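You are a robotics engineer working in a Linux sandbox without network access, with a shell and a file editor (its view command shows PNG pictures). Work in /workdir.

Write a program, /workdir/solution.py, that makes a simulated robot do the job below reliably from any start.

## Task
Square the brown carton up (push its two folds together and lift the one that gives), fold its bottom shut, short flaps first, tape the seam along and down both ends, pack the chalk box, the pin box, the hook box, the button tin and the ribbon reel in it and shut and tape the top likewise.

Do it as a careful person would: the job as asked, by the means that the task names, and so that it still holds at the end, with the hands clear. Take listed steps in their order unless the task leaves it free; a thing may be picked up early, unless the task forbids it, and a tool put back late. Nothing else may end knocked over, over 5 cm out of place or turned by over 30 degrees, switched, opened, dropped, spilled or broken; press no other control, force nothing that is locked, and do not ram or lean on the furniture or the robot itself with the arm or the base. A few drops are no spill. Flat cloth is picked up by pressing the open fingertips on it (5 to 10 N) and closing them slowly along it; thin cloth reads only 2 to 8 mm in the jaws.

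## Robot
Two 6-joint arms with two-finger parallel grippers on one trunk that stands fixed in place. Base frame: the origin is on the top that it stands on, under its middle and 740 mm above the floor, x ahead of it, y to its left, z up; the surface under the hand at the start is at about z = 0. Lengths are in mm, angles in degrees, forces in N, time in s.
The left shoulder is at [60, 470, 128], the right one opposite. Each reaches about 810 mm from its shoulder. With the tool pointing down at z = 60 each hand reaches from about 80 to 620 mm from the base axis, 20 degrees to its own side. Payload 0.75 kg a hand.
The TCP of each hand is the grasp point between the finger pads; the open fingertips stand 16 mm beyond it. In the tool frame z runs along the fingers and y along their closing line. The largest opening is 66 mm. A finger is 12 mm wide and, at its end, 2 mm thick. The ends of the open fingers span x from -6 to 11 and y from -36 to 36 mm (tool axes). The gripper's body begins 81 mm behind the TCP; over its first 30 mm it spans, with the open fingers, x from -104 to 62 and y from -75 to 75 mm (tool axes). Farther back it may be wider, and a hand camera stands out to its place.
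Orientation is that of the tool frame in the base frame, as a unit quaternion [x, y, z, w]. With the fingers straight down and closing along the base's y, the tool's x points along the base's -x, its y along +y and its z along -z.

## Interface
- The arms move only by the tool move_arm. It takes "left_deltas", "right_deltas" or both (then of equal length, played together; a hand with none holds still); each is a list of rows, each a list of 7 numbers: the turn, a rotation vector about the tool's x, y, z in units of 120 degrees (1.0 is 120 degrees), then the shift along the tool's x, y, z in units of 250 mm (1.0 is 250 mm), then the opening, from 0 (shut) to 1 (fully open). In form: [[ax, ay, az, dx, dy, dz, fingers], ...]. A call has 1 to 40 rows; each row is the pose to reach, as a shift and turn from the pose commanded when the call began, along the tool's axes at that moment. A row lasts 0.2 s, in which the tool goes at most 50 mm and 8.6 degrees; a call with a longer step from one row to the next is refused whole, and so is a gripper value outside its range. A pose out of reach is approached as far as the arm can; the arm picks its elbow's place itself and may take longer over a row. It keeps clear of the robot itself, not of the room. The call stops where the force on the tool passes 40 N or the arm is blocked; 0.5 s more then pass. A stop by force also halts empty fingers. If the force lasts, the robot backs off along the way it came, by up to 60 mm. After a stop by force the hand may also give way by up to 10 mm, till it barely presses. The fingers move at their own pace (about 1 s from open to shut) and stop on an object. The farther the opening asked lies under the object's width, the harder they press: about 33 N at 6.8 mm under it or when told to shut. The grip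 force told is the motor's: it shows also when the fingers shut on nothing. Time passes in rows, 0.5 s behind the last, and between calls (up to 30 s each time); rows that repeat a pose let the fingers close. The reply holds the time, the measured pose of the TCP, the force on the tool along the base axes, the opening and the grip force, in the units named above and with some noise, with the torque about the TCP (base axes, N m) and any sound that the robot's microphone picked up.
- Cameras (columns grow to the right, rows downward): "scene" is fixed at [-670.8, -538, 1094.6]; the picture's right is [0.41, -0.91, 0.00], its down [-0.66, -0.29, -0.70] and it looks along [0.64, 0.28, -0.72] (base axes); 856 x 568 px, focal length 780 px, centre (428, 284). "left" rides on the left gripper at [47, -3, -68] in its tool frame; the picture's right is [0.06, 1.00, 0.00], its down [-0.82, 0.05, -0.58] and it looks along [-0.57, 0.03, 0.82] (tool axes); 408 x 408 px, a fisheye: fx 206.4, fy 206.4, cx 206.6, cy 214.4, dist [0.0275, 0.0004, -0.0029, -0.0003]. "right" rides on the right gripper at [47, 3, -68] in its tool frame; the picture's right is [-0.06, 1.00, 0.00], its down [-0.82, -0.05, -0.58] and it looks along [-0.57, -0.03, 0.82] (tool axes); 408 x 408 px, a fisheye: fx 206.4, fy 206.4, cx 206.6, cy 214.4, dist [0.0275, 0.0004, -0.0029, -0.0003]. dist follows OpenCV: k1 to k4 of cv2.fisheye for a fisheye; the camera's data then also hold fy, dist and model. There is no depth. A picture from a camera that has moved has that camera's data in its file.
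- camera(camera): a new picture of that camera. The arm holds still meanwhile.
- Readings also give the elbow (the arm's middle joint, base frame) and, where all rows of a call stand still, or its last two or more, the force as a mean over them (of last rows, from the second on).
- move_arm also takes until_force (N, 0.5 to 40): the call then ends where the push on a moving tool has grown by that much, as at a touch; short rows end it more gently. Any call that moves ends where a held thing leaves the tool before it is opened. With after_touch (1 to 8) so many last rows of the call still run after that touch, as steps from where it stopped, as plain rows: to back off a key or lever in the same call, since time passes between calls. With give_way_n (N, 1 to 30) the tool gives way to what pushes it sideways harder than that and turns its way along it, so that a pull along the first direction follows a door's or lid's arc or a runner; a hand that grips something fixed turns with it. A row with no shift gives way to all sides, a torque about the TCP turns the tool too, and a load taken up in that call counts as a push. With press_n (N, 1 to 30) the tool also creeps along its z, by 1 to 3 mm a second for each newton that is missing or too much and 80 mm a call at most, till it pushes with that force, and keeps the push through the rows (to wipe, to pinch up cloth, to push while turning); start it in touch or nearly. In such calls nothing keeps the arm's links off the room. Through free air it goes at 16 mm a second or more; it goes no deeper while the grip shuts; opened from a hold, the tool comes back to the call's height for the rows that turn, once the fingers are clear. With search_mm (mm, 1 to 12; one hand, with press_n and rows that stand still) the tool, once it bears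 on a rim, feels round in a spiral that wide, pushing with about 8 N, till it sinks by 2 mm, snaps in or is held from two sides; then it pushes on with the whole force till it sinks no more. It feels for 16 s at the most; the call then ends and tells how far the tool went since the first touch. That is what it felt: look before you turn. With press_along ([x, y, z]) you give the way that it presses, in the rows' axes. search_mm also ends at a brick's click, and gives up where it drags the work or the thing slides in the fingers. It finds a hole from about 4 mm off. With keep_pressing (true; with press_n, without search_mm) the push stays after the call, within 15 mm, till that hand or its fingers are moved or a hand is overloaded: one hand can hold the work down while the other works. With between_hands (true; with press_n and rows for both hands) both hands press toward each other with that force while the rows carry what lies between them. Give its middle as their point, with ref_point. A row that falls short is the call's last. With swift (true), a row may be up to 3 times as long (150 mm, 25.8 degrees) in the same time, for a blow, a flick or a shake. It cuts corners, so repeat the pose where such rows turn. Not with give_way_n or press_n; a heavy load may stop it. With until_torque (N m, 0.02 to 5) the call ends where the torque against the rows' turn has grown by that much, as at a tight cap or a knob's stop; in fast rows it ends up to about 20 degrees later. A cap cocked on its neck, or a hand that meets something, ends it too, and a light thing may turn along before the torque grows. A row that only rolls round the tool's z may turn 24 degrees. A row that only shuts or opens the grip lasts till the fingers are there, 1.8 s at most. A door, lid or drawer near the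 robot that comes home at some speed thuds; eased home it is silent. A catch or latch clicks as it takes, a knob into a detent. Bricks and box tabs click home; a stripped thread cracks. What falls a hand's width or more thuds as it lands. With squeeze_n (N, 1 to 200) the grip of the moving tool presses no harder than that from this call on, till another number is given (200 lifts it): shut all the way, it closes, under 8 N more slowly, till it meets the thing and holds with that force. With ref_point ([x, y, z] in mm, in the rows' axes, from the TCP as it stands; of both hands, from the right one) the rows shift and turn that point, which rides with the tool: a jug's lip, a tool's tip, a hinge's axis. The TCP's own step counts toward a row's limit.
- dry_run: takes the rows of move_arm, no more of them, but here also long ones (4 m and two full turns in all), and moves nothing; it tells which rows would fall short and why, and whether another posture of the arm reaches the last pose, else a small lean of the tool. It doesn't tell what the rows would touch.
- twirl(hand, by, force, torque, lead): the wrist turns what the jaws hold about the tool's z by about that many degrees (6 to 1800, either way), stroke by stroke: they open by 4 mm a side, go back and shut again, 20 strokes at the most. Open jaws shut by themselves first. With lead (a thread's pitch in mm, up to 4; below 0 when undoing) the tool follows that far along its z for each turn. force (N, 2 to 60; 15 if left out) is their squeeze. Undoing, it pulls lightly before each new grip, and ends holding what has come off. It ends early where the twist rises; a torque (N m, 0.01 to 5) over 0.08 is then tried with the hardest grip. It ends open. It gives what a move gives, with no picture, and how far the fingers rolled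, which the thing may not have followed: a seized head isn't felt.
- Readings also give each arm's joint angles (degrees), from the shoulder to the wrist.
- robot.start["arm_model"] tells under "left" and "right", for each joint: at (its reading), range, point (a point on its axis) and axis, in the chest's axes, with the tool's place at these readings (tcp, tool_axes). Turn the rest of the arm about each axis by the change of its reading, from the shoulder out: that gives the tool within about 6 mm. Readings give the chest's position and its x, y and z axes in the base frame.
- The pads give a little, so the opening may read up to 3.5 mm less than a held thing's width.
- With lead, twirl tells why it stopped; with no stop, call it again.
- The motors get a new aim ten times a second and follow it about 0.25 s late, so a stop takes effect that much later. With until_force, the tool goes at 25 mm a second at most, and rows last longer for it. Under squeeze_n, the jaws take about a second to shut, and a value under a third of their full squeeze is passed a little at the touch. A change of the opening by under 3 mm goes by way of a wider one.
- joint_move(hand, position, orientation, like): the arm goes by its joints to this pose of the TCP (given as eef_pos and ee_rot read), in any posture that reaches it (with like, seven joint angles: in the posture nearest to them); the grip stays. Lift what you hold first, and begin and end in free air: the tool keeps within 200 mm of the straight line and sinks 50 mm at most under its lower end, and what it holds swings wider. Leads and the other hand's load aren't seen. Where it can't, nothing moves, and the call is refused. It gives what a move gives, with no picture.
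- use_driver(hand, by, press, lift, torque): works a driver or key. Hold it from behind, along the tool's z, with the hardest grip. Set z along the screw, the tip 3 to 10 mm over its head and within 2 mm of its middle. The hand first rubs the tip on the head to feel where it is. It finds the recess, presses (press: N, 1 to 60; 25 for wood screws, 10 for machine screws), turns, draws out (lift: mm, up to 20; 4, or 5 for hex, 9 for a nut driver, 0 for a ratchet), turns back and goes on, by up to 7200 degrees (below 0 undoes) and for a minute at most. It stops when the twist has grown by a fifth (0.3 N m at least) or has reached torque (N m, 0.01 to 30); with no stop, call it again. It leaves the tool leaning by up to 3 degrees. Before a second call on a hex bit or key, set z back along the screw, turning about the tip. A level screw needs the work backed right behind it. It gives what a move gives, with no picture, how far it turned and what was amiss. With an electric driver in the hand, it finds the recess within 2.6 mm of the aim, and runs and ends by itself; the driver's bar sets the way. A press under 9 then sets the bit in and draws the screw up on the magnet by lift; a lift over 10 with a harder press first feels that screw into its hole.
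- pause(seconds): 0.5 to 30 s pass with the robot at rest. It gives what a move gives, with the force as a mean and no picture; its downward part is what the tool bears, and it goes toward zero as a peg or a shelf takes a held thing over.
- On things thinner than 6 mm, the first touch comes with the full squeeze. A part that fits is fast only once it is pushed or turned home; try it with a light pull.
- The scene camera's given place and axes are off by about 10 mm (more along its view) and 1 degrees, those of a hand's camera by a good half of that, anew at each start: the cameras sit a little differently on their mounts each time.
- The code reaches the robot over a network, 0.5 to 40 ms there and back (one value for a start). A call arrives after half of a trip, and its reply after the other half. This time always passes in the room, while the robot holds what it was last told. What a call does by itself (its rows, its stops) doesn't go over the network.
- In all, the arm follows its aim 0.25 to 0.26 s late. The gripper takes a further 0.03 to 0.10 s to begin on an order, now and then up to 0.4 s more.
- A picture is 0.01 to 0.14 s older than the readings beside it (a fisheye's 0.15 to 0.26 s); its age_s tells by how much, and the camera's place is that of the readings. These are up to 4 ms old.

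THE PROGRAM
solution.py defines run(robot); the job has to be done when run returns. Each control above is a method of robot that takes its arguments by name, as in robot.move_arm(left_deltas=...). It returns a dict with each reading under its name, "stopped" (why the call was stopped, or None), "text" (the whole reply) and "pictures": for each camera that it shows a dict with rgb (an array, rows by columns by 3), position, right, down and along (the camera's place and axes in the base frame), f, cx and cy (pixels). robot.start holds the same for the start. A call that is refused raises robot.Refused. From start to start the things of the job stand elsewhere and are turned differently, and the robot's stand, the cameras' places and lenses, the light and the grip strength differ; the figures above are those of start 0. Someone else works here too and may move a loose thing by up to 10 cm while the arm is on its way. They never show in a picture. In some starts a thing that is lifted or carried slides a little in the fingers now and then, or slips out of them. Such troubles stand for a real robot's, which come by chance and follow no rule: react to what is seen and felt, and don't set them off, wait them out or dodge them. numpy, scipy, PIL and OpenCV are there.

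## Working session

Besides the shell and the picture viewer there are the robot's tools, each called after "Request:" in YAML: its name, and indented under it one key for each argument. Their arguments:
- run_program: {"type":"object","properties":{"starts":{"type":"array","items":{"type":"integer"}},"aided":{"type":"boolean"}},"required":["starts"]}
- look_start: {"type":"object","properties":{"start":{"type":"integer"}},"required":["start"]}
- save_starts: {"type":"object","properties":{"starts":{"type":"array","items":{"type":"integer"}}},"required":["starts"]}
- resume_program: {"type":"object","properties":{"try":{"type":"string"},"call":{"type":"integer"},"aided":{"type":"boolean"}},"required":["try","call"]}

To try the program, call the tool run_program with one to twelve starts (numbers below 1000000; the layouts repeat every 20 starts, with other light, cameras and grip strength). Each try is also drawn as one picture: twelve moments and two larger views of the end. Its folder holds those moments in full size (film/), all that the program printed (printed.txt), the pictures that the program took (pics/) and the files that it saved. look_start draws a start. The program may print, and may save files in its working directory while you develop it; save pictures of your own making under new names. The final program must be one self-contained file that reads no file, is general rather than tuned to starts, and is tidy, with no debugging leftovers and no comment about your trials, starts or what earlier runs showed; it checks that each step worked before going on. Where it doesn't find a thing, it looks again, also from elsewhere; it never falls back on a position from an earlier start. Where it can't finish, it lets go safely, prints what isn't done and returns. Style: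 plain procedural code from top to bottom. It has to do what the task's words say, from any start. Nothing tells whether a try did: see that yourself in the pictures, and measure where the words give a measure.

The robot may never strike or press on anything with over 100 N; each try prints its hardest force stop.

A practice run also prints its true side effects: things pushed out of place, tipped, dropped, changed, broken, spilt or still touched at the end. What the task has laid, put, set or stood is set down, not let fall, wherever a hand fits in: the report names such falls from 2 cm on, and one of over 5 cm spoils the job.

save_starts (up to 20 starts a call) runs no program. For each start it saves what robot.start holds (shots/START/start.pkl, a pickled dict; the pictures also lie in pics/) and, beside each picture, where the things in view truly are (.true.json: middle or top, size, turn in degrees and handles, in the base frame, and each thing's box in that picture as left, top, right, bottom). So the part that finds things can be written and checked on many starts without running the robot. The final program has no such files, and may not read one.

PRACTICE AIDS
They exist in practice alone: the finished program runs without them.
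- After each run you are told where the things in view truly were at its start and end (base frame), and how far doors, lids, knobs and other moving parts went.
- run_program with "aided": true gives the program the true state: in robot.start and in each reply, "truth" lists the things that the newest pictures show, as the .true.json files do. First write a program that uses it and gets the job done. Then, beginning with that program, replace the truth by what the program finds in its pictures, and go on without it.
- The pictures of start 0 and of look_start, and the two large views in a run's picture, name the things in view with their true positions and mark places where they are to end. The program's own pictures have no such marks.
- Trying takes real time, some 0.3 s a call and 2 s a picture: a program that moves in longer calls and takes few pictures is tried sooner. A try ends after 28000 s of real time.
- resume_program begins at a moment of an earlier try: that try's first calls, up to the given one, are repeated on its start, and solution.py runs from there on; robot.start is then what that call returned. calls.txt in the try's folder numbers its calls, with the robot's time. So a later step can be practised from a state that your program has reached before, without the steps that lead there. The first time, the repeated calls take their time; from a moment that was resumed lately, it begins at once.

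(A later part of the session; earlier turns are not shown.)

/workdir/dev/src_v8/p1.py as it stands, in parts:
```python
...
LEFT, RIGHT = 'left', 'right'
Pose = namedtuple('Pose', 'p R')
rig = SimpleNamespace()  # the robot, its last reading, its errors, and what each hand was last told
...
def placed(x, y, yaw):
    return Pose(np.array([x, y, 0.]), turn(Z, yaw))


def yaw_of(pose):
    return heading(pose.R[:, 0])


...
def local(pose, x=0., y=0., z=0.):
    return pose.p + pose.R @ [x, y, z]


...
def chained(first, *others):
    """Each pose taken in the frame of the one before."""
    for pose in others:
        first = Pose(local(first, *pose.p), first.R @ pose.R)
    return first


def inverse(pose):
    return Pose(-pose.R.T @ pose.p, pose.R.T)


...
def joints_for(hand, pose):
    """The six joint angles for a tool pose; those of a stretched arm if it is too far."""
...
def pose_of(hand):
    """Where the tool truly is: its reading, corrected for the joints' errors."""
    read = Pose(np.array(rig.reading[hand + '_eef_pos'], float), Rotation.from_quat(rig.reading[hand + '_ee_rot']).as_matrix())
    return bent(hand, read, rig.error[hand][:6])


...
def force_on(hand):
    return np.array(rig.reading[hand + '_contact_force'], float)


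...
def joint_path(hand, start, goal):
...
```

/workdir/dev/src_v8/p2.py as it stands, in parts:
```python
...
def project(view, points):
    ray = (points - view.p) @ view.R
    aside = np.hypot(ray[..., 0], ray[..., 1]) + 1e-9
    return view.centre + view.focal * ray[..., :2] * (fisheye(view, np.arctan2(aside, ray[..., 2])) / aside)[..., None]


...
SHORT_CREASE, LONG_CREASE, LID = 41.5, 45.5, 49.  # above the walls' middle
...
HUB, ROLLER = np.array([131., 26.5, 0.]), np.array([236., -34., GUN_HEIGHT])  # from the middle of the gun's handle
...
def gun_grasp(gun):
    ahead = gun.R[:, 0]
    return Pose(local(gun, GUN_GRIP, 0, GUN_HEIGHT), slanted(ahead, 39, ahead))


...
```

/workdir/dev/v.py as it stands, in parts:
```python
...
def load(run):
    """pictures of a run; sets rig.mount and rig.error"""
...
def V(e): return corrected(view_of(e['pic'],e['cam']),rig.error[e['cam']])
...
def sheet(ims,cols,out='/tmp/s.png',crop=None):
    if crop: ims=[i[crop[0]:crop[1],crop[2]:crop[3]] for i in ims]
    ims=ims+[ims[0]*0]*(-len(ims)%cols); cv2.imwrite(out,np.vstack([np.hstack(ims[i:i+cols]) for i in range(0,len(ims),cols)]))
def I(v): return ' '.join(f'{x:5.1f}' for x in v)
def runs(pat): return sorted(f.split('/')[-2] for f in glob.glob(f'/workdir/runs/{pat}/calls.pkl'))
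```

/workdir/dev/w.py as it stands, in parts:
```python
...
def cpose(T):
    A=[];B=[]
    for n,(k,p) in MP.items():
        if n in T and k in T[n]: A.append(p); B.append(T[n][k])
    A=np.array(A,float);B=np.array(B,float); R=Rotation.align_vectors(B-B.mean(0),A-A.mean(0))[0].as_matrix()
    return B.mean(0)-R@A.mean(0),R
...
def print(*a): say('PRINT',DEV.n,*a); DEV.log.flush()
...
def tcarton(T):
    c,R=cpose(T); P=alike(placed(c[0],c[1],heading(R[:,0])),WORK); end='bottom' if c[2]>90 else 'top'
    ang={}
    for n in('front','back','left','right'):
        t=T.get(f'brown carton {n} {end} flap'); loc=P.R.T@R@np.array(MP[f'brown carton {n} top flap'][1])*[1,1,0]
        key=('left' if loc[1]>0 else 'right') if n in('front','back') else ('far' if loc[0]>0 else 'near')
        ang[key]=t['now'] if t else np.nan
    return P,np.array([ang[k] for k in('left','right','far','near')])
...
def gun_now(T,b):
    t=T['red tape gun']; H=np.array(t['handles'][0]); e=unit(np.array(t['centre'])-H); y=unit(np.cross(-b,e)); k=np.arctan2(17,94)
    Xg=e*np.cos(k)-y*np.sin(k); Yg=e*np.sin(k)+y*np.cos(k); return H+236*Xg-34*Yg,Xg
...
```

```bash
cd /workdir && export OMP_NUM_THREADS=1; cat > /tmp/a.py <<'E'
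import sys; sys.path.insert(0,'/workdir/dev')
from v import *
for run,n0 in (('070_start151',329),('070_start158',805),('067_start103',329)):
    C=pickle.load(open(f'/workdir/runs/{run}/calls.pkl','rb')); last=None
    for c in C:
        if c['n']<n0: continue
        T={t['name']:t for t in c['read'].get('truth',[])}
        t=T.get('red tape gun')
        if t and t['centre']!=last: print(run,c['n'],c['label'],{k:v for k,v in t.items() if 'box' not in k}); last=t['centre']
E
python3 /tmp/a.py | cut -c1-300; sed -n 1,329p src/p2.py
```

```text
070_start151 346 fold_long_flaps {'name': 'red tape gun', 'centre': [422.0, -218.0, 27.0], 'size': [307.0, 125.0, 58.0], 'yaw': -105.0, 'tilt': 176, 'foot_top_z': [-13.0, 68.0], 'handles': [[463.0, -133.0, 21.0]]}
070_start158 805 tape_seam {'name': 'red tape gun', 'centre': [426.0, -232.0, 27.0], 'size': [307.0, 125.0, 58.0], 'yaw': -126.0, 'tilt': 176, 'foot_top_z': [-13.0, 68.0], 'handles': [[495.0, -166.0, 21.0]]}
067_start103 335 see_carton {'name': 'red tape gun', 'centre': [313.0, -203.0, 27.0], 'size': [307.0, 125.0, 58.0], 'yaw': -107.0, 'tilt': 176, 'foot_top_z': [-13.0, 68.0], 'handles': [[357.0, -119.0, 21.0]]}
# ---------------------------------------------------------------- finding a shape in pictures

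View = namedtuple('View', 'p R hand focal centre dist hsv shades hidden')
Paint = namedtuple('Paint', 'hue spread saturation pale', defaults=[False])
Fit = namedtuple('Fit', 'pose values match')


def view_of(shot, hand):
    """A hand camera's picture, white-balanced on its grey parts. The black robot hides what is behind it."""
    rgb = cv2.GaussianBlur(shot['rgb'].astype(np.float32), (0, 0), 0.7)
    top = rgb.max(axis=2)
    grey = rgb[(rgb.min(axis=2) > 0.78 * top) & (top > 70) & (top < 252)]
    white = np.median(grey, axis=0) if len(grey) > 500 else np.full(3, 150, np.float32)
    rgb *= 1 + (white.mean() / white - 1) * np.clip((258 - top[..., None]) / 20, 0, 1)
    light = rgb.mean(axis=2, keepdims=True)
    hsv = cv2.cvtColor(rgb, cv2.COLOR_RGB2HSV)
    black = (top < 75) & (np.ptp(rgb, axis=2) < 9 + 0.2 * top)
    return View(*camera_pose(shot), hand, np.array([shot['f'], shot['fy']]), np.array([shot['cx'], shot['cy']]), shot['dist'], hsv,
                np.dstack([(rgb - light) / (light + 25), 0.6 * np.log(light + 25)]),
                cv2.morphologyEx(black.astype(np.float32), cv2.MORPH_OPEN, np.ones((5, 5))))


def corrected(view, error):
    """The camera where it truly stands, given the errors of its arm."""
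    mount = rig.mount[view.hand]
    R = view.R @ mount.R.T
    tool = bent(view.hand, Pose(view.p - R @ mount.p, R), error[:6])
    return view._replace(p=local(tool, *(mount.p + error[9:])), R=tool.R @ turn_by(error[6:9]) @ mount.R)


def fisheye(view, angle):
    return angle * np.polyval([*view.dist[::-1], 1], angle ** 2)


def project(view, points):
    ray = (points - view.p) @ view.R
    aside = np.hypot(ray[..., 0], ray[..., 1]) + 1e-9
    return view.centre + view.focal * ray[..., :2] * (fisheye(view, np.arctan2(aside, ray[..., 2])) / aside)[..., None]


def improved(misfit, change, doubt, weight, blur):
    """One robust least-squares step for unknowns that are each doubted by so much. Also returns the misfit that remains."""
    gaps = misfit(change)
    slopes = np.array([(misfit(change + nudged) - gaps) * 100 for nudged in np.diag(doubt / 100)]).T
    step = np.zeros(len(doubt))
    for _ in range(6):
        trust = weight / (1 + ((gaps + slopes @ step) / blur) ** 2) ** 2 / max(1, blur / 2) ** 2
        step = -np.linalg.solve(slopes.T * trust @ slopes + np.eye(len(doubt)), slopes.T * trust @ gaps + change / doubt)
    return change + step * doubt, gaps + slopes @ step


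def sample(image, pixels, outside=0.):
    flat = pixels.reshape(-1, pixels.shape[-2], 2).astype(np.float32)
    parts = [cv2.remap(image, flat[first:first + 30000], None, cv2.INTER_LINEAR, borderValue=outside)
             for first in range(0, len(flat), 30000)]
    return np.concatenate(parts).reshape(pixels.shape[:-1] + image.shape[2:])


def painted(view, paint):
    """1 where a picture has that colour, 0 where it has another and 0.5 where it is hidden."""
    hue, saturation = view.hsv[..., 0], view.hsv[..., 1]
    share = (np.clip((paint.spread - np.abs(wrapped(hue - paint.hue))) / 4 + 0.5, 0, 1)
             * np.clip(3 * saturation / paint.saturation - 2, 0, 1))
    if paint.pale:
        share = np.maximum(share, np.clip(3 - saturation / 0.06, 0, 1))
    return np.where(view.hidden > 0, 0.5, share).astype(np.float32)


def rim_points(faces):
    """Points along the sides of convex faces, and the step from each to the next."""
    points, steps = [], []
    for face in faces:
        count = 40 // len(face)
        sides = np.roll(face, -1, axis=0) - face
        points.append((face + sides * (np.arange(count)[:, None, None] + 0.5) / count).reshape(-1, 3))
        steps.append(np.tile(sides / count, (count, 1)))
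    return np.vstack(points), np.vstack(steps)


def first_hit(faces, eye, points):
    """How far towards each point a line of sight meets the nearest face: 1 at the point, infinite for none."""
    nearest = np.full(len(points), np.inf)
    for face in faces:
        normal = np.cross(face[1] - face[0], face[2] - face[1])
        share = (face[0] - eye) @ normal / ((points - eye) @ normal + 1e-9)
        inward = np.cross(normal, np.roll(face, -1, axis=0) - face)
        inside = ((eye + share[:, None] * (points - eye)) @ inward.T >= (face * inward).sum(axis=1)).all(axis=1)
        nearest = np.where(inside & (share > 0), np.minimum(nearest, share), nearest)
    return nearest


def rims_from(eye, faces):
    """The rim points; across each a unit vector, outwards on the silhouette; which are visible, and which on the silhouette."""
    points, steps = rim_points(faces)
    across = np.cross(steps, points - eye)
    across /= np.linalg.norm(across, axis=1, keepdims=True) + 1e-9
    distance = np.linalg.norm(points - eye, axis=1)
    visible = first_hit(faces, eye, points) > 1 - 4 / distance
    ahead, behind = (np.isfinite(first_hit(faces, eye, points + across * side * distance[:, None] / 150)) for side in (1, -1))
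    return points, np.where(ahead[:, None], -across, across), visible, visible & (ahead != behind)


def posed(pose, faces):
    return [pose.p + np.asarray(face, float) @ pose.R.T for face in faces]


def search(views, faces, paint, near, reach, swivel, step=10):
    """Tries level shifts and turns of a pose for that colour inside the shape's silhouette and another outside."""
    offsets = np.arange(-reach, reach + 1, step)
    shifts = np.array([[x, y, 0.] for x in offsets for y in offsets])
    probes = []
    for view in views:
        points, outwards, _, silhouette = rims_from(view.p, posed(near, faces))
        points, outwards = points[silhouette], outwards[silhouette]
        inner = np.vstack([points - outwards * step * 0.8, (points + points.mean(axis=0)) / 2])
        probes.append((view, cv2.GaussianBlur(painted(view, paint), (0, 0), 2), inner - near.p, points + outwards * step - near.p))
    best = (-np.inf, near)
    for angle in np.arange(-swivel, swivel + 1, 6):
        R = turn(Z, angle)
        score = np.mean([sign * sample(mask, project(view, near.p + shifts[:, None] + part @ R.T), 0.5).mean(axis=1)
                         for view, mask, inner, outer in probes for sign, part in ((2, inner), (-2, outer))], axis=0)
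        if score.max() > best[0]:
            best = (score.max(), Pose(near.p + shifts[score.argmax()], R @ near.R))
    return best[1]


def edges_near(view, mask, faces, blur):
    """For each rim point: the pixel of the likeliest edge across it, that direction, the edge's strength, and its weight."""
    points, across, visible, silhouette = rims_from(view.p, faces)
    pixels = project(view, points)
    along = project(view, points + rim_points(faces)[1] * 0.1) - pixels
    spacing = np.linalg.norm(along, axis=1, keepdims=True) + 1e-9
    normal = along[:, ::-1] * [1, -1] / spacing
    normal *= np.sign(((project(view, points + across) - pixels) * normal).sum(axis=1, keepdims=True))
    offsets = np.arange(-2.5 * blur - 3, 2.5 * blur + 3.1, 0.5)
    lines = pixels[:, None] + normal[:, None] * offsets[:, None]
    shades, colour = sample(view.shades, lines), sample(mask, lines)
    strength = np.linalg.norm(shades[:, 8:-4] - shades[:, 4:-8], axis=2)
    strength = strength / (strength + 0.1)
    strength[silhouette] *= np.clip(0.4 + 0.8 * (colour[:, :-12] - colour[:, 12:]), 0.1, 1.2)[silhouette]
    hidden = cv2.dilate(sample(view.hidden, lines, 1.), np.ones((1, 13)))[:, 6:-6]
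    score = strength * (hidden < 0.3) * np.exp(-0.5 * (offsets[6:-6] / blur) ** 2)
    peak = (strength >= cv2.dilate(strength, np.ones((1, 5)))) * score
    best = peak.argmax(axis=1)
    weight = (silhouette if blur > 5 else visible) * (hidden[:, hidden.shape[1] // 2] < 0.3) * np.minimum(1, 2 * spacing[:, 0])
    rows = np.arange(len(points))
    return lines[rows, best + 6], normal, peak[rows, best], weight


def refine(views, shape, paint, near, values=(), doubt=(), blurs=(9, 6, 4, 3, 2, 1.5, 1.5)):
    """Lays a shape's rims on the pictures' edges by its level pose and its own values. The match is the share that fits."""
    def state(change):
        return Pose(near.p + level(change), turn(Z, change[2]) @ near.R), np.add(values, change[3:])

    def faces(change):
        pose, own = state(change)
        return posed(pose, shape(*own))

    def misfit(change):
        points = rim_points(faces(change))[0]
        return ((np.concatenate([project(view, points) for view in views]) - targets) * normals).sum(axis=1)

    masks = [painted(view, paint) for view in views]
    change = np.zeros(3 + len(values))
    for blur in blurs:
        found = [edges_near(view, mask, faces(change), blur) for view, mask in zip(views, masks)]
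        targets, normals, strength, weight = map(np.concatenate, zip(*found))
        change, gaps = improved(misfit, change, np.array([40., 40., 20., *doubt]), weight * strength, blur)
    return Fit(*state(change), weight @ ((strength > 0.2) & (np.abs(gaps) < 1.5)) / (weight.sum() + 5))


def colour_patch(views, paint, near, reach):
    """The middle of the best lone patch of a colour, about as big as a fist, on the level of a point."""
    offsets = np.arange(-reach - 80, reach + 81, 4.)
    grid = near + X * offsets[:, None, None] + Y * offsets[None, :, None]
    shares = np.array([sample(painted(view, paint), project(view, grid), 0.5) for view in views])
    share = (shares * (shares != 0.5)).sum(axis=0) / ((shares != 0.5).sum(axis=0) + 0.2)
    score = (cv2.GaussianBlur(share, (0, 0), 4) - 1.5 * cv2.GaussianBlur(share, (0, 0), 10))[20:-20, 20:-20]
    return grid[20:-20, 20:-20][np.unravel_index(score.argmax(), score.shape)]


# ---------------------------------------------------------------- measuring the arms' errors

# joint angles from which the hand cameras see the bench and the room, with the wrists turned every way
SURVEY = [(5, 5, 60, 35, 110, 20), (20, -10, 75, 25, 100, 45), (30, -15, 90, 40, 70, 60), (40, 10, 60, 0, 118, 140),
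          (45, 15, 50, 20, 118, 70), (50, -10, 80, 0, 90, 0), (55, -10, 90, -40, 65, -30), (55, -5, 70, -30, 100, -70),
          (60, 10, 60, 10, 112, -40), (35, 5, 55, -20, 115, -40)]
ARM_DOUBT = np.array([0.7, 0.5, 0.5, 2.3, 1.8, 2., 0.5, 0.5, 0.5, 4., 4., 7.])


def look(hand):
    reply = rig.robot.camera(camera=hand)
    listen(reply)
    return corrected(view_of(reply['pictures'][hand], hand), rig.error[hand])


def landmarks(view):
    """The picture's distinctive spots: their directions in the camera's axes and their descriptions."""
    grey = np.clip((view.shades[..., 3] - 1.95) * 175, 0, 255).astype(np.uint8)
    clear = (cv2.dilate(view.hidden, np.ones((7, 7))) == 0).astype(np.uint8)
    spots, marks = cv2.SIFT_create(700, contrastThreshold=0.02, enable_precise_upscale=True).detectAndCompute(grey, clear)
    flat = (np.array([spot.pt for spot in spots]) - view.centre) / view.focal
    radius, angles = np.linalg.norm(flat, axis=1) + 1e-9, np.linspace(0, 1.6, 400)
    angle = np.interp(radius, fisheye(view, angles), angles)
    return np.column_stack([flat * (np.sin(angle) / radius)[:, None], np.cos(angle)]), np.sqrt(marks / marks.sum(axis=1, keepdims=True))


def shared_landmarks(views):
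    """For each spot that shows in two pictures: the numbers of the pictures, and its direction in each."""
    found = [landmarks(view) for view in views]
    pairs, directions = [], []
    for i, j in combinations(range(len(views)), 2):
        (rays, marks), (other_rays, other_marks) = found[i], found[j]
        one, other, baseline = rays @ views[i].R.T, other_rays @ views[j].R.T, unit(views[j].p - views[i].p)
        plane = np.cross(baseline, one)
        may_meet = ((np.abs(plane @ other.T) < 0.2 * np.linalg.norm(plane, axis=1, keepdims=True))
                    & ((one @ baseline)[:, None] > other @ baseline - 0.2) & (one @ other.T > 0))
        unlike = np.sqrt(np.abs(2 - 2 * may_meet * (marks @ other_marks.T)))
        best, (least, second) = unlike.argmin(axis=1), np.partition(unlike, 1, axis=1)[:, :2].T
        sure = (least < np.minimum(0.75 * second, 0.45)) & (unlike.argmin(axis=0)[best] == np.arange(len(best)))
        pairs += [(i, j)] * sure.sum()
        directions += zip(rays[sure], other_rays[best[sure]])
    return np.array(pairs), np.array(directions)


def arm_errors(views):
    """The errors under which the lines of sight to shared spots meet, and how many of them then do."""
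    pairs, directions = shared_landmarks(views)

    def misfit(change):
        cameras = [corrected(view, change[:12] if view.hand == LEFT else change[12:]) for view in views]
        places, axes = np.array([camera.p for camera in cameras])[pairs], np.array([camera.R for camera in cameras])[pairs]
        rays = np.einsum('nvij,nvj->nvi', axes, directions)
        planes = np.cross((places[:, 1] - places[:, 0])[:, None], rays)
        return views[0].focal[0] * (planes[:, 0] * rays[:, 1]).sum(axis=1) / np.linalg.norm(planes, axis=(1, 2))

    change = np.zeros(24)
    for blur in (20, 12, 8, 5, 3, 2, 1.5, 1, 0.7, 0.7):
        change, gaps = improved(misfit, change, np.tile(ARM_DOUBT, 2), 0.6, blur)
    return {LEFT: change[:12], RIGHT: change[12:]}, np.abs(gaps) < 1


def calibrate():
    """Finds the errors of the joints and camera mounts from a look round."""
    nudge(RIGHT, Z * (345 - rig.aim[RIGHT].p[2]))
    views = []
    for change in (0, [-4, 0, 0, 5, -8, -15]):
        for q in SURVEY:
            swing(**{hand: pose_for(hand, np.add(q, change)) for hand in SHOULDER}, hold=2)
            views += [look(hand) for hand in SHOULDER]
        errors, met = arm_errors(views)
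        if met.sum() > 1000 and met.mean() > 0.5:
            rig.error = errors
            rig.aim = {hand: bent(hand, pose, errors[hand][:6]) for hand, pose in rig.aim.items()}
            return
    raise Trouble('the pictures do not tell where the hands truly are')


# ---------------------------------------------------------------- the things

HALF_LENGTH, HALF_WIDTH, FLAP = 114., 79., 75.  # the carton from outside
BOTTOM_UP, UPRIGHT = 121., 48.  # height of the walls' middle
SHORT_CREASE, LONG_CREASE, LID = 41.5, 45.5, 49.  # above the walls' middle
UP, SHUT = (0, 0, 0, 0), (88, 88, 92, 92)  # angles of the left, right, far and near flap
FLAP_STATES = [UP, (-40, -40, 0, 0), (-40, -40, 92, 92), (50, 50, 92, 92), SHUT]
BOARD = np.array([135., 100., 12.])  # half length, half width, height
GUN_HEIGHT = 29.
GUN_GRIP = 50.  # ahead of the handle's middle; a drooping gun then comes to rest with its handle under the hand's bracket
HUB, ROLLER = np.array([131., 26.5, 0.]), np.array([236., -34., GUN_HEIGHT])  # from the middle of the gun's handle
BROWN, RED, GUN_COLOURS = Paint(33, 14, 0.2), Paint(0, 15, 0.25), Paint(18, 30, 0.6)
Item = namedtuple('Item', 'length width height round paint')
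ITEMS = {'chalk box': Item(62., 55., 28., False, Paint(52, 10, 0.2)), 'button tin': Item(56., 56., 28., True, RED),
         'hook box': Item(60., 45., 25., False, Paint(145, 30, 0.15)), 'ribbon reel': Item(56., 56., 28., True, Paint(310, 29, 0.17, pale=True)),
         'pin box': Item(66., 42., 22., False, Paint(215, 25, 0.2))}


def oblong(first, last, half_width, *heights):
    return [np.array([[first, -half_width, z], [last, -half_width, z], [last, half_width, z], [first, half_width, z]]) for z in heights]


def disc(centre, radius, *heights):
    return [np.array([[centre[0] + radius * cos(angle), centre[1] + radius * sin(angle), z] for angle in range(0, 360, 18)])
            for z in heights]


def board_shape():
    return oblong(-BOARD[0], BOARD[0], BOARD[1], 0, BOARD[2])


def item_shape(size):
    if size.round:
        return disc(Z, size.width / 2, 0, size.height)
    return oblong(-size.length / 2, size.length / 2, size.width / 2, 0, size.height)


def gun_shape(neck=70):
    """The red hub and handle, then the roll of tape."""
    return disc(HUB, 37.3, 54.3) + oblong(-60, neck, 11, 20, 38) + disc(HUB, 53.5, 4, 54)


def sleeve_shape(angle):
    """The carton lying on a long wall, its short walls at an angle to it."""
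    lean = 150 * np.array([cos(angle), 0, sin(angle)]) + Z * 4
    ends = np.array([[-112., 0, 2], [112., 0, 2]])
    ring = [ends[0], ends[1], ends[1] + lean, ends[0] + lean, ends[0]]
    return [np.array([one - Y * 119, other - Y * 119, other + Y * 119, one + Y * 119]) for one, other in zip(ring, ring[1:])]


def carton_shape(middle, shear, left, right, far, near):
    """The standing carton with its upper flaps at these angles: 0 is upright and 90 shut."""
    across = np.array([sin(shear), cos(shear), 0])
    faces = []
    for out, along, crease, angle in ((across * 78, X * 113, LONG_CREASE, left), (-across * 78, X * 113, LONG_CREASE, right),
                                      (X * 113, across * 78, SHORT_CREASE, far), (-X * 113, across * 78, SHORT_CREASE, near)):
        top, inwards = out + Z * (middle + crease + 1), -unit(out - unit(along) * (out @ unit(along)))
        faces.append(np.array([out - along, out + along, top + along, top - along]))
        tip, along = top + (FLAP + 1) * (Z * cos(angle) + inwards * sin(angle)), along - unit(along) * 4
        faces.append(np.array([top - along, top + along, tip + along, tip - along]))
    return faces


def fit_board(views, near, reach, swivel):
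    return refine(views, board_shape, BROWN, search(views, board_shape(), BROWN, near, reach, swivel))


def fit_item(views, name, near, reach):
    """Finds it by its colour, which its sides may lack in the shade."""
    size = ITEMS[name]
    shape, colour = item_shape(size), size.paint._replace(pale=False)
```

```bash
cd /workdir && ls runs/070_start158 runs/070_start158/film | head -40; python3 -c "
from PIL import Image
im=Image.open('runs/070_start158/film.png'); print(im.size)
"
```

```text
runs/070_start158:
calls.pkl
calls.txt
film
film.png
fits.pkl
log.txt
pics
pics.pkl
printed.txt
rig.pkl
solution.py

runs/070_start158/film:
00_0s.png
01_78s.png
02_131s.png
03_259s.png
04_367s.png
05_574s.png
06_672s.png
07_859s.png
08_1007s.png
09_1223s.png
10_1375s.png
11_1490s.png
(1280, 1000)
```

View /workdir/runs/070_start158/film.png

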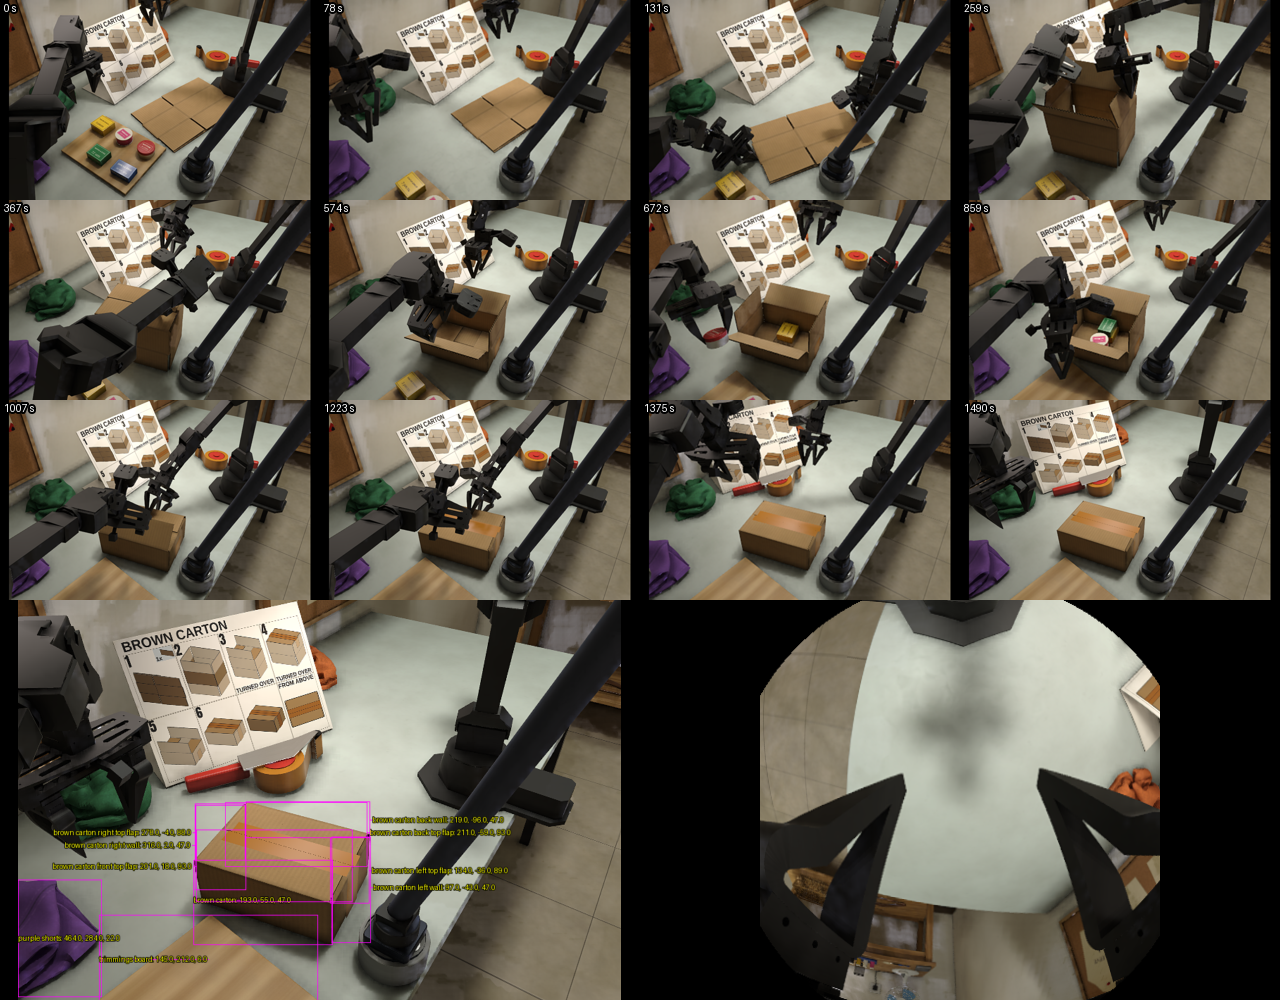

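```bash
cd /workdir && export OMP_NUM_THREADS=1; cat > /tmp/a.py <<'E'
import sys; sys.path.insert(0,'/workdir/dev')
from v import *
for run,n0 in (('070_start151',329),('070_start158',805),('067_start103',329),('070_start147',0)):
    C=pickle.load(open(f'/workdir/runs/{run}/calls.pkl','rb')); last=None
    for c in C:
        T={t['name']:t for t in c['read'].get('truth',[])}
        t=T.get('carton leaflet')
        if t and t['centre']!=last: print(run,c['n'],c['label'],{k:v for k,v in t.items() if 'box' not in k and k!='name'}); last=t['centre']
run='070_start158'; m,rig.error=pickle.load(open(f'/workdir/runs/{run}/rig.pkl','rb'))
C={c['n']:c for c in pickle.load(open(f'/workdir/runs/{run}/calls.pkl','rb'))}
A=Pose(*C[678]['aim']['right']) if 678 in C else None
ns=[n for n,c in C.items() if c['label']=='tape_seam' and n<700]; A=Pose(*C[ns[-2]]['aim']['right']); B=Pose(*C[ns[-1]]['aim']['right'])
lying=placed(0,0,0); held=chained(inverse(gun_grasp(lying)),lying)
for p in [A]+joint_path(RIGHT,A,B):
    G=chained(p,held); print(I(p.p),'| q',I(joints_for(RIGHT,p)),'| gravity in gun',I(-G.R[2]*100),'hub',I(local(G,*HUB)),'roller',I(local(G,*ROLLER)))
E
python3 /tmp/a.py | cut -c1-220
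```

```text
070_start151 1 calibrate {'centre': [470.0, -345.0, 133.0], 'size': [420.0, 193.0, 265.0], 'yaw': -90.0, 'tilt': 0, 'foot_top_z': [0.0, 265.0]}
070_start158 1 calibrate {'centre': [502.0, -334.0, 133.0], 'size': [420.0, 193.0, 265.0], 'yaw': -93.0, 'tilt': 0, 'foot_top_z': [0.0, 265.0]}
070_start158 814 fold_long_flaps {'centre': [582.0, -332.0, 133.0], 'size': [420.0, 193.0, 265.0], 'yaw': -112.0, 'tilt': 0, 'foot_top_z': [0.0, 265.0]}
067_start103 1 calibrate {'centre': [456.0, -359.0, 133.0], 'size': [420.0, 193.0, 265.0], 'yaw': -93.0, 'tilt': 0, 'foot_top_z': [0.0, 265.0]}
070_start147 1 calibrate {'centre': [402.0, -312.0, 133.0], 'size': [420.0, 193.0, 265.0], 'yaw': -85.0, 'tilt': 0, 'foot_top_z': [0.0, 265.0]}
070_start147 73 bring_sleeve/drag {'centre': [407.0, -313.0, 133.0], 'size': [420.0, 193.0, 265.0], 'yaw': -86.0, 'tilt': 0, 'foot_top_z': [0.0, 265.0]}
070_start147 74 bring_sleeve/drag {'centre': [408.0, -313.0, 133.0], 'size': [420.0, 193.0, 265.0], 'yaw': -86.0, 'tilt': 0, 'foot_top_z': [0.0, 265.0]}
-30.1 -166.0 331.0 | q 138.9 -24.6 114.1 -60.1  79.2  20.7 | gravity in gun  62.0 -77.5 -12.6 hub  46.7 -132.9 297.7 roller  95.1 -171.2 189.5
-30.1 -166.0 331.0 | q 138.9 -24.6 114.1 -60.1  79.2  20.7 | gravity in gun  62.0 -77.5 -12.6 hub  46.7 -132.9 297.7 roller  95.1 -171.2 189.5
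-30.1 -166.0 331.0 | q 138.9 -24.6 114.1 -60.1  79.2  20.7 | gravity in gun  62.0 -77.5 -12.6 hub  46.7 -132.9 297.7 roller  95.1 -171.2 189.5
```

```bash
cd /workdir && export OMP_NUM_THREADS=1; cat > /tmp/a.py <<'E'
import sys; sys.path.insert(0,'/workdir/dev')
from v import *
run='070_start151'; m,rig.error=pickle.load(open(f'/workdir/runs/{run}/rig.pkl','rb'))
C={c['n']:c for c in pickle.load(open(f'/workdir/runs/{run}/calls.pkl','rb'))}
A=Pose(*C[329]['aim']['right']); B=Pose(*C[331]['aim']['right'])
lying=placed(0,0,0); held=chained(inverse(gun_grasp(lying)),lying)
for p in [A]+joint_path(RIGHT,A,B):
    G=chained(p,held); print(I(p.p),'| q',I(joints_for(RIGHT,p)),'| g',I(-G.R[2]*100),'hub',I(local(G,*HUB)),'roller',I(local(G,*ROLLER)))
print(C[329]['read']['text'])
E
python3 /tmp/a.py | cut -c1-220; cat runs/067_start107/printed.txt | tail -5
```

```text
-20.6 -173.0 411.8 | q 137.6 -22.9  95.3 -55.8  89.6   5.8 | g  63.5 -75.3 -17.2 hub  56.4 -143.9 375.3 roller 101.2 -188.8 268.1
 10.5 -170.6 407.4 | q 129.2 -23.3  93.2 -49.2  90.0  -0.3 | g  65.0 -71.3 -26.5 hub  87.6 -149.5 365.9 roller 126.3 -206.8 262.3
 39.1 -171.7 404.9 | q 120.9 -23.6  91.1 -42.5  90.5  -6.4 | g  66.6 -66.3 -34.1 hub 114.9 -157.2 358.6 roller 146.5 -224.2 258.5
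 64.9 -175.4 404.7 | q 112.5 -23.9  89.0 -35.9  91.0 -12.6 | g  68.6 -60.8 -39.9 hub 138.5 -166.0 353.7 roller 162.8 -240.0 256.5
 88.2 -180.9 406.8 | q 104.1 -24.2  86.9 -29.3  91.5 -18.7 | g  70.9 -55.3 -43.8 hub 158.9 -175.1 351.3 roller 176.4 -253.6 256.2
109.2 -187.7 411.3 | q  95.7 -24.5  84.8 -22.7  92.0 -24.9 | g  73.5 -50.1 -45.8 hub 176.7 -183.9 351.8 roller 188.1 -264.6 257.7
128.2 -195.6 418.3 | q  87.3 -24.8  82.6 -16.1  92.5 -31.0 | g  76.2 -45.7 -45.8 hub 192.5 -192.0 355.3 roller 199.0 -273.0 260.9
145.4 -204.4 427.5 | q  78.9 -25.1  80.5  -9.5  93.0 -37.2 | g  79.0 -42.5 -44.2 hub 206.9 -199.4 362.0 roller 209.8 -279.0 266.1
161.0 -213.9 439.0 | q  70.6 -25.4  78.4  -2.9  93.5 -43.3 | g  81.5 -40.8 -41.2 hub 220.5 -206.2 371.9 roller 221.3 -282.8 273.5
175.1 -224.2 452.5 | q  62.2 -25.7  76.3   3.7  94.0 -49.5 | g  83.4 -40.8 -37.1 hub 233.5 -212.8 385.0 roller 234.0 -285.0 283.4
187.6 -235.3 467.8 | q  53.8 -26.0  74.2  10.3  94.5 -55.6 | g  84.5 -42.6 -32.3 hub 246.1 -219.5 401.3 roller 248.2 -286.3 296.1
198.4 -247.1 484.6 | q  45.4 -26.3  72.1  16.9  95.0 -61.7 | g  84.4 -46.1 -27.2 hub 258.2 -226.6 420.5 roller 263.9 -287.3 311.8
207.3 -259.4 502.6 | q  37.0 -26.6  69.9  23.6  95.5 -67.9 | g  82.9 -51.2 -22.3 hub 269.5 -234.5 442.5 roller 280.9 -288.7 330.9
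time_s: 528.4
left_eef_pos: [248.6, 92.6, 254.4]
left_ee_rot: [0.733, 0.548, -0.316, 0.248]
left_contact_force: [-1.5, 1.9, -0.5]
left_ft_torque: [-0.06, -0.02, 0.05]
left_width: 29.7
left_grip_force: 0.0
left_joint angles: [46.1, -5.6, 0.0, 103.8, 45.6, 61.8, -75.5]
left_elbow: [79.8, 447.2, 432.1]
right_eef_pos: [210.1, -256.9, 489.7]
right_ee_rot: [0.767, -0.523, -0.108, -0.356]
right_contact_force: [-0.5, 0.5, -1.4]
right_ft_torque: [-0.05, -0.03, -0.01]
right_width: 0.1
right_grip_force: 24.6
right_joint angles: [37.0, -26.0, 0.0, 71.4, 23.7, 96.2, -63.5]
right_elbow: [-1.1, -516.5, 425.4]
right joints allow a turn about the tool's z of: [230.0, -110.0]
chest position: [-0.1, -0.0, 128.0]
chest axes: [[1.0, 0.0, 0.0], [0.0, 1.0, 0.0], [0.0, 0.0, 1.0]]
heard: thud
```

```bash
cd /workdir && export OMP_NUM_THREADS=1; cat > /tmp/a.py <<'E'
import sys; sys.path.insert(0,'/workdir/dev')
from v import *
ims=[]
for run,n0 in (('070_start151',329),('070_start158',805)):
    E=load(run); c=np.array([424,-225,27.])
    L=[e for e in E if e['n']>n0 and e['cam']!='scene']
    L.sort(key=lambda e:np.linalg.norm(project(V(e),c)-[204,180]))
    for e in L[:2]:
        print(run,e['n'],e['cam'],project(V(e),c)); ims.append(cv2.resize(e['pic']['rgb'][:,:,::-1],None,fx=1.5,fy=1.5,interpolation=cv2.INTER_CUBIC))
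sheet(ims,2)
E
python3 /tmp/a.py
```

```text
070_start151 426 left [257.3 181.5]
070_start151 410 left [257.2 186.8]
070_start158 828 left [258.6 196.9]
070_start158 812 left [259.3 196.9]
```

View /tmp/s.png

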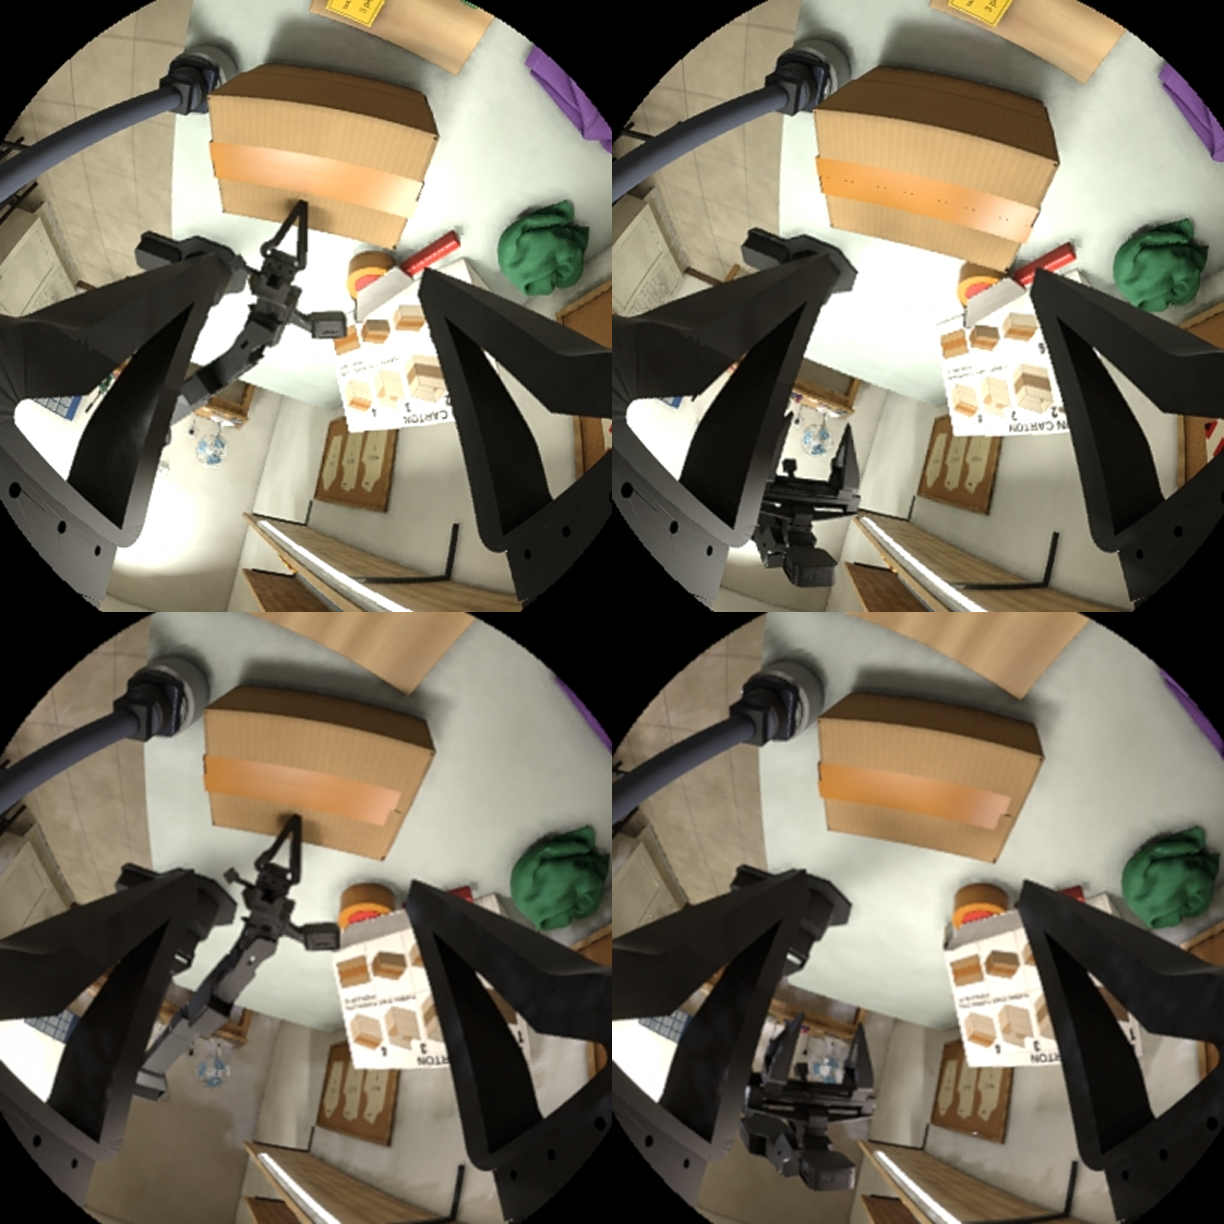

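```bash
cd /workdir && export OMP_NUM_THREADS=1
cat > dev/gun8.py <<'E'
"""per taping: carton shift (a,b,yaw) by the far wall, left force; est-true of roller a at landing"""
import sys,re; sys.path.insert(0,'/workdir/dev')
from v import *
for run in runs(sys.argv[1]):
    m,rig.error=pickle.load(open(f'/workdir/runs/{run}/rig.pkl','rb'))
    C=pickle.load(open(f'/workdir/runs/{run}/calls.pkl','rb'))
    idx=[i for i,c in enumerate(C) if c['label'].endswith('tape_seam')]
    if not idx: continue
    for g in np.split(idx,np.where(np.diff(idx)>8)[0]+1):
        P0=None; rows=[]
        for i in g:
            c=C[i]; T={t['name']:t for t in c['read'].get('truth',[])}; rig.reading=c['read']
            try: P,_=tcarton(T); cc,R=cpose(T); p,Xg=gun_now(T,P.R[:,1])
            except Exception: continue
            P0=P0 or P; q=P.R.T@(p-P.p)-Z*(cc[2]+LID); rows.append((q,P0.R.T@(P.p-P0.p),yaw_of(P)-yaw_of(P0),P.R.T@force_on(LEFT),np.degrees(np.arccos(abs(R[2,1]))),c['read']['right_grip_force'],cc[2],np.degrees(np.arcsin(Xg@P.R[:,0]))-np.degrees(np.arcsin(-pose_of(RIGHT).R[2,1]))))
        far=[r for r in rows if 110<r[0][0]<130 and r[0][2]<5]; lid=[r for r in rows if 0<r[0][0]<110 and 5<r[0][2]<10.5]
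        if not far or not lid: continue
        print(f"{run[9:]}@{C[g[0]]['n']}{'B' if far[0][6]>90 else 'T'} grip {far[0][5]:.0f} shift",I(far[-1][1][:2]),f"yaw {far[-1][2]:.1f} tilt {max(r[4] for r in far):.1f} leftF",I(far[len(far)//2][3]),f"pry {max(r[7] for r in far):.1f} land {lid[0][0][0]:.0f} end shift",I(rows[-1][1][:2]),f"{rows[-1][2]:.1f}")
E
python3 dev/gun8.py '070*'
```

```text
140@329B grip 32 shift  -0.5   1.0 yaw -0.2 tilt 0.1 leftF  -1.9  -0.6  17.6 pry 4.4 land 78 end shift   0.6   2.4 0.0
140@766T grip 33 shift  -0.1  -0.2 yaw 0.2 tilt nan leftF  -0.4   5.1  16.3 pry 4.0 land 80 end shift  -0.9  -2.3 1.4
141@402B grip 32 shift  -0.0   0.0 yaw -0.1 tilt 0.2 leftF  -0.7  -0.6  14.7 pry 4.1 land 76 end shift   2.1   1.2 0.3
142@284B grip 22 shift  -0.4  -0.1 yaw -0.2 tilt 0.1 leftF   0.4  -0.8  16.8 pry 2.9 land 92 end shift   0.3   2.4 -0.0
142@407B grip 22 shift  -0.4  -0.1 yaw -0.2 tilt 0.1 leftF  -1.1   0.7  18.8 pry 5.5 land 105 end shift   7.7  -0.9 1.3
142@527B grip 22 shift  -0.4  -0.0 yaw -0.2 tilt 0.1 leftF  -1.4   1.2  19.8 pry 4.6 land 83 end shift   8.4   1.5 1.4
144@284B grip 27 shift  -0.7  -0.4 yaw -0.4 tilt 0.3 leftF  -1.4  -2.9  15.7 pry 5.0 land 79 end shift  -0.4   0.5 -0.4
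144@659T grip 26 shift  -0.1  -0.1 yaw 0.1 tilt 0.0 leftF  -0.8   5.1  19.2 pry 5.0 land 76 end shift   1.0  -2.3 1.1
144@786T grip 27 shift  -0.1  -0.4 yaw 0.1 tilt 0.0 leftF  -2.1   3.8  19.3 pry 4.6 land 104 end shift   1.0  -2.4 1.7
144@905T grip 27 shift  -0.1  -0.5 yaw 0.1 tilt 0.0 leftF  -0.9   3.4  17.9 pry 4.7 land 76 end shift   1.7  -0.4 0.5
145@314B grip 32 shift  -0.2   0.1 yaw -0.0 tilt 0.0 leftF  -2.1   0.0  17.9 pry 3.5 land 76 end shift   1.2   2.7 0.2
145@686T grip 31 shift  -0.1  -0.3 yaw 0.1 tilt 0.1 leftF  -1.4   5.2  19.0 pry 3.5 land 75 end shift   1.6  -1.0 1.3
147@246B grip 33 shift  -0.1   0.0 yaw 0.0 tilt 0.1 leftF  -0.5   1.0  18.6 pry 4.1 land 79 end shift   2.4  -0.2 0.7
147@724T grip 33 shift  -0.1  -0.2 yaw -0.0 tilt 0.0 leftF   0.1   3.7  15.5 pry 4.0 land 86 end shift   6.8  -3.7 3.3
148@287B grip 24 shift  -0.1   1.0 yaw -0.2 tilt 0.1 leftF  -2.7  -1.4  14.3 pry 4.1 land 87 end shift   3.7   2.4 1.0
148@434B grip 24 shift   0.2   0.8 yaw -0.1 tilt 0.1 leftF  -2.3  -0.1  16.9 pry 4.8 land 86 end shift   1.0   3.0 0.3
148@841T grip 24 shift   0.2  -0.8 yaw -0.1 tilt 0.0 leftF  -1.1   3.4  15.5 pry 4.3 land 73 end shift   1.8  -2.5 1.7
148@979T grip 24 shift   0.0  -0.1 yaw -0.0 tilt 0.0 leftF  -1.6   2.2  16.0 pry 5.5 land 106 end shift  -0.0  -1.1 0.6
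151@276B grip 30 shift   0.0  -0.3 yaw -0.0 tilt 0.2 leftF  -0.9   1.4  19.3 pry 3.8 land 85 end shift   0.9  -0.5 0.3
154@311B grip 23 shift  -0.1  -0.8 yaw 0.1 tilt 0.1 leftF  -1.3  -0.1  15.2 pry 5.7 land 71 end shift   0.2   4.1 0.2
154@439B grip 23 shift   0.0   0.0 yaw 0.0 tilt 0.0 leftF  -1.7  -0.6  20.6 pry 4.1 land 82 end shift   5.7   2.1 1.4
154@562B grip 23 shift   0.0   0.1 yaw 0.0 tilt 0.1 leftF  -1.6   1.1  19.9 pry 5.8 land 73 end shift   0.5   2.6 0.1
156@299B grip 32 shift  -0.1  -0.3 yaw -0.1 tilt 0.1 leftF  -1.9   0.2  19.6 pry 4.1 land 78 end shift   4.2  -1.5 0.8
156@671T grip 33 shift   0.0   0.0 yaw 0.0 tilt 0.0 leftF  -1.8   6.0  19.0 pry 5.8 land 108 end shift   1.3  -0.1 0.5
157@277B grip 25 shift   0.0   0.0 yaw 0.0 tilt 0.1 leftF  -1.7   1.2  20.0 pry 4.6 land 81 end shift   2.6  -0.4 0.6
157@399B grip 25 shift  -0.2  -0.3 yaw -0.0 tilt 0.1 leftF  -1.1   0.1  19.1 pry 5.7 land 75 end shift   3.7  -0.5 1.1
157@824T grip 25 shift  -0.2  -0.4 yaw -0.0 tilt 0.1 leftF  -1.2   5.5  20.8 pry 6.2 land 102 end shift   2.3  -3.1 1.4
158@245B grip 23 shift  -0.5  -0.6 yaw -0.3 tilt 0.1 leftF  -1.7   1.0  20.1 pry 5.5 land 102 end shift   0.0   1.8 -0.3
158@621T grip 22 shift  -0.0  -0.1 yaw -0.1 tilt 0.0 leftF  -0.5   5.2  16.9 pry 6.2 land 73 end shift  -0.4  -1.8 1.2
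158@747T grip 23 shift   0.3   0.0 yaw 0.1 tilt 0.1 leftF  -1.5   3.4  18.0 pry 6.1 land 96 end shift   0.2  -0.3 0.3/workdir/dev/gun8.py:15: RuntimeWarning: invalid value encountered in arccos
  P0=P0 or P; q=P.R.T@(p-P.p)-Z*(cc[2]+LID); rows.append((q,P0.R.T@(P.p-P0.p),yaw_of(P)-yaw_of(P0),P.R.T@force_on(LEFT),np.degrees(np.arccos(abs(R[2,1]))),c['read']['right_grip_force'],cc[2],np.degrees(np.arcsin(Xg@P.R[:,0]))-np.degrees(np.arcsin(-pose_of(RIGHT).R[2,1]))))
```

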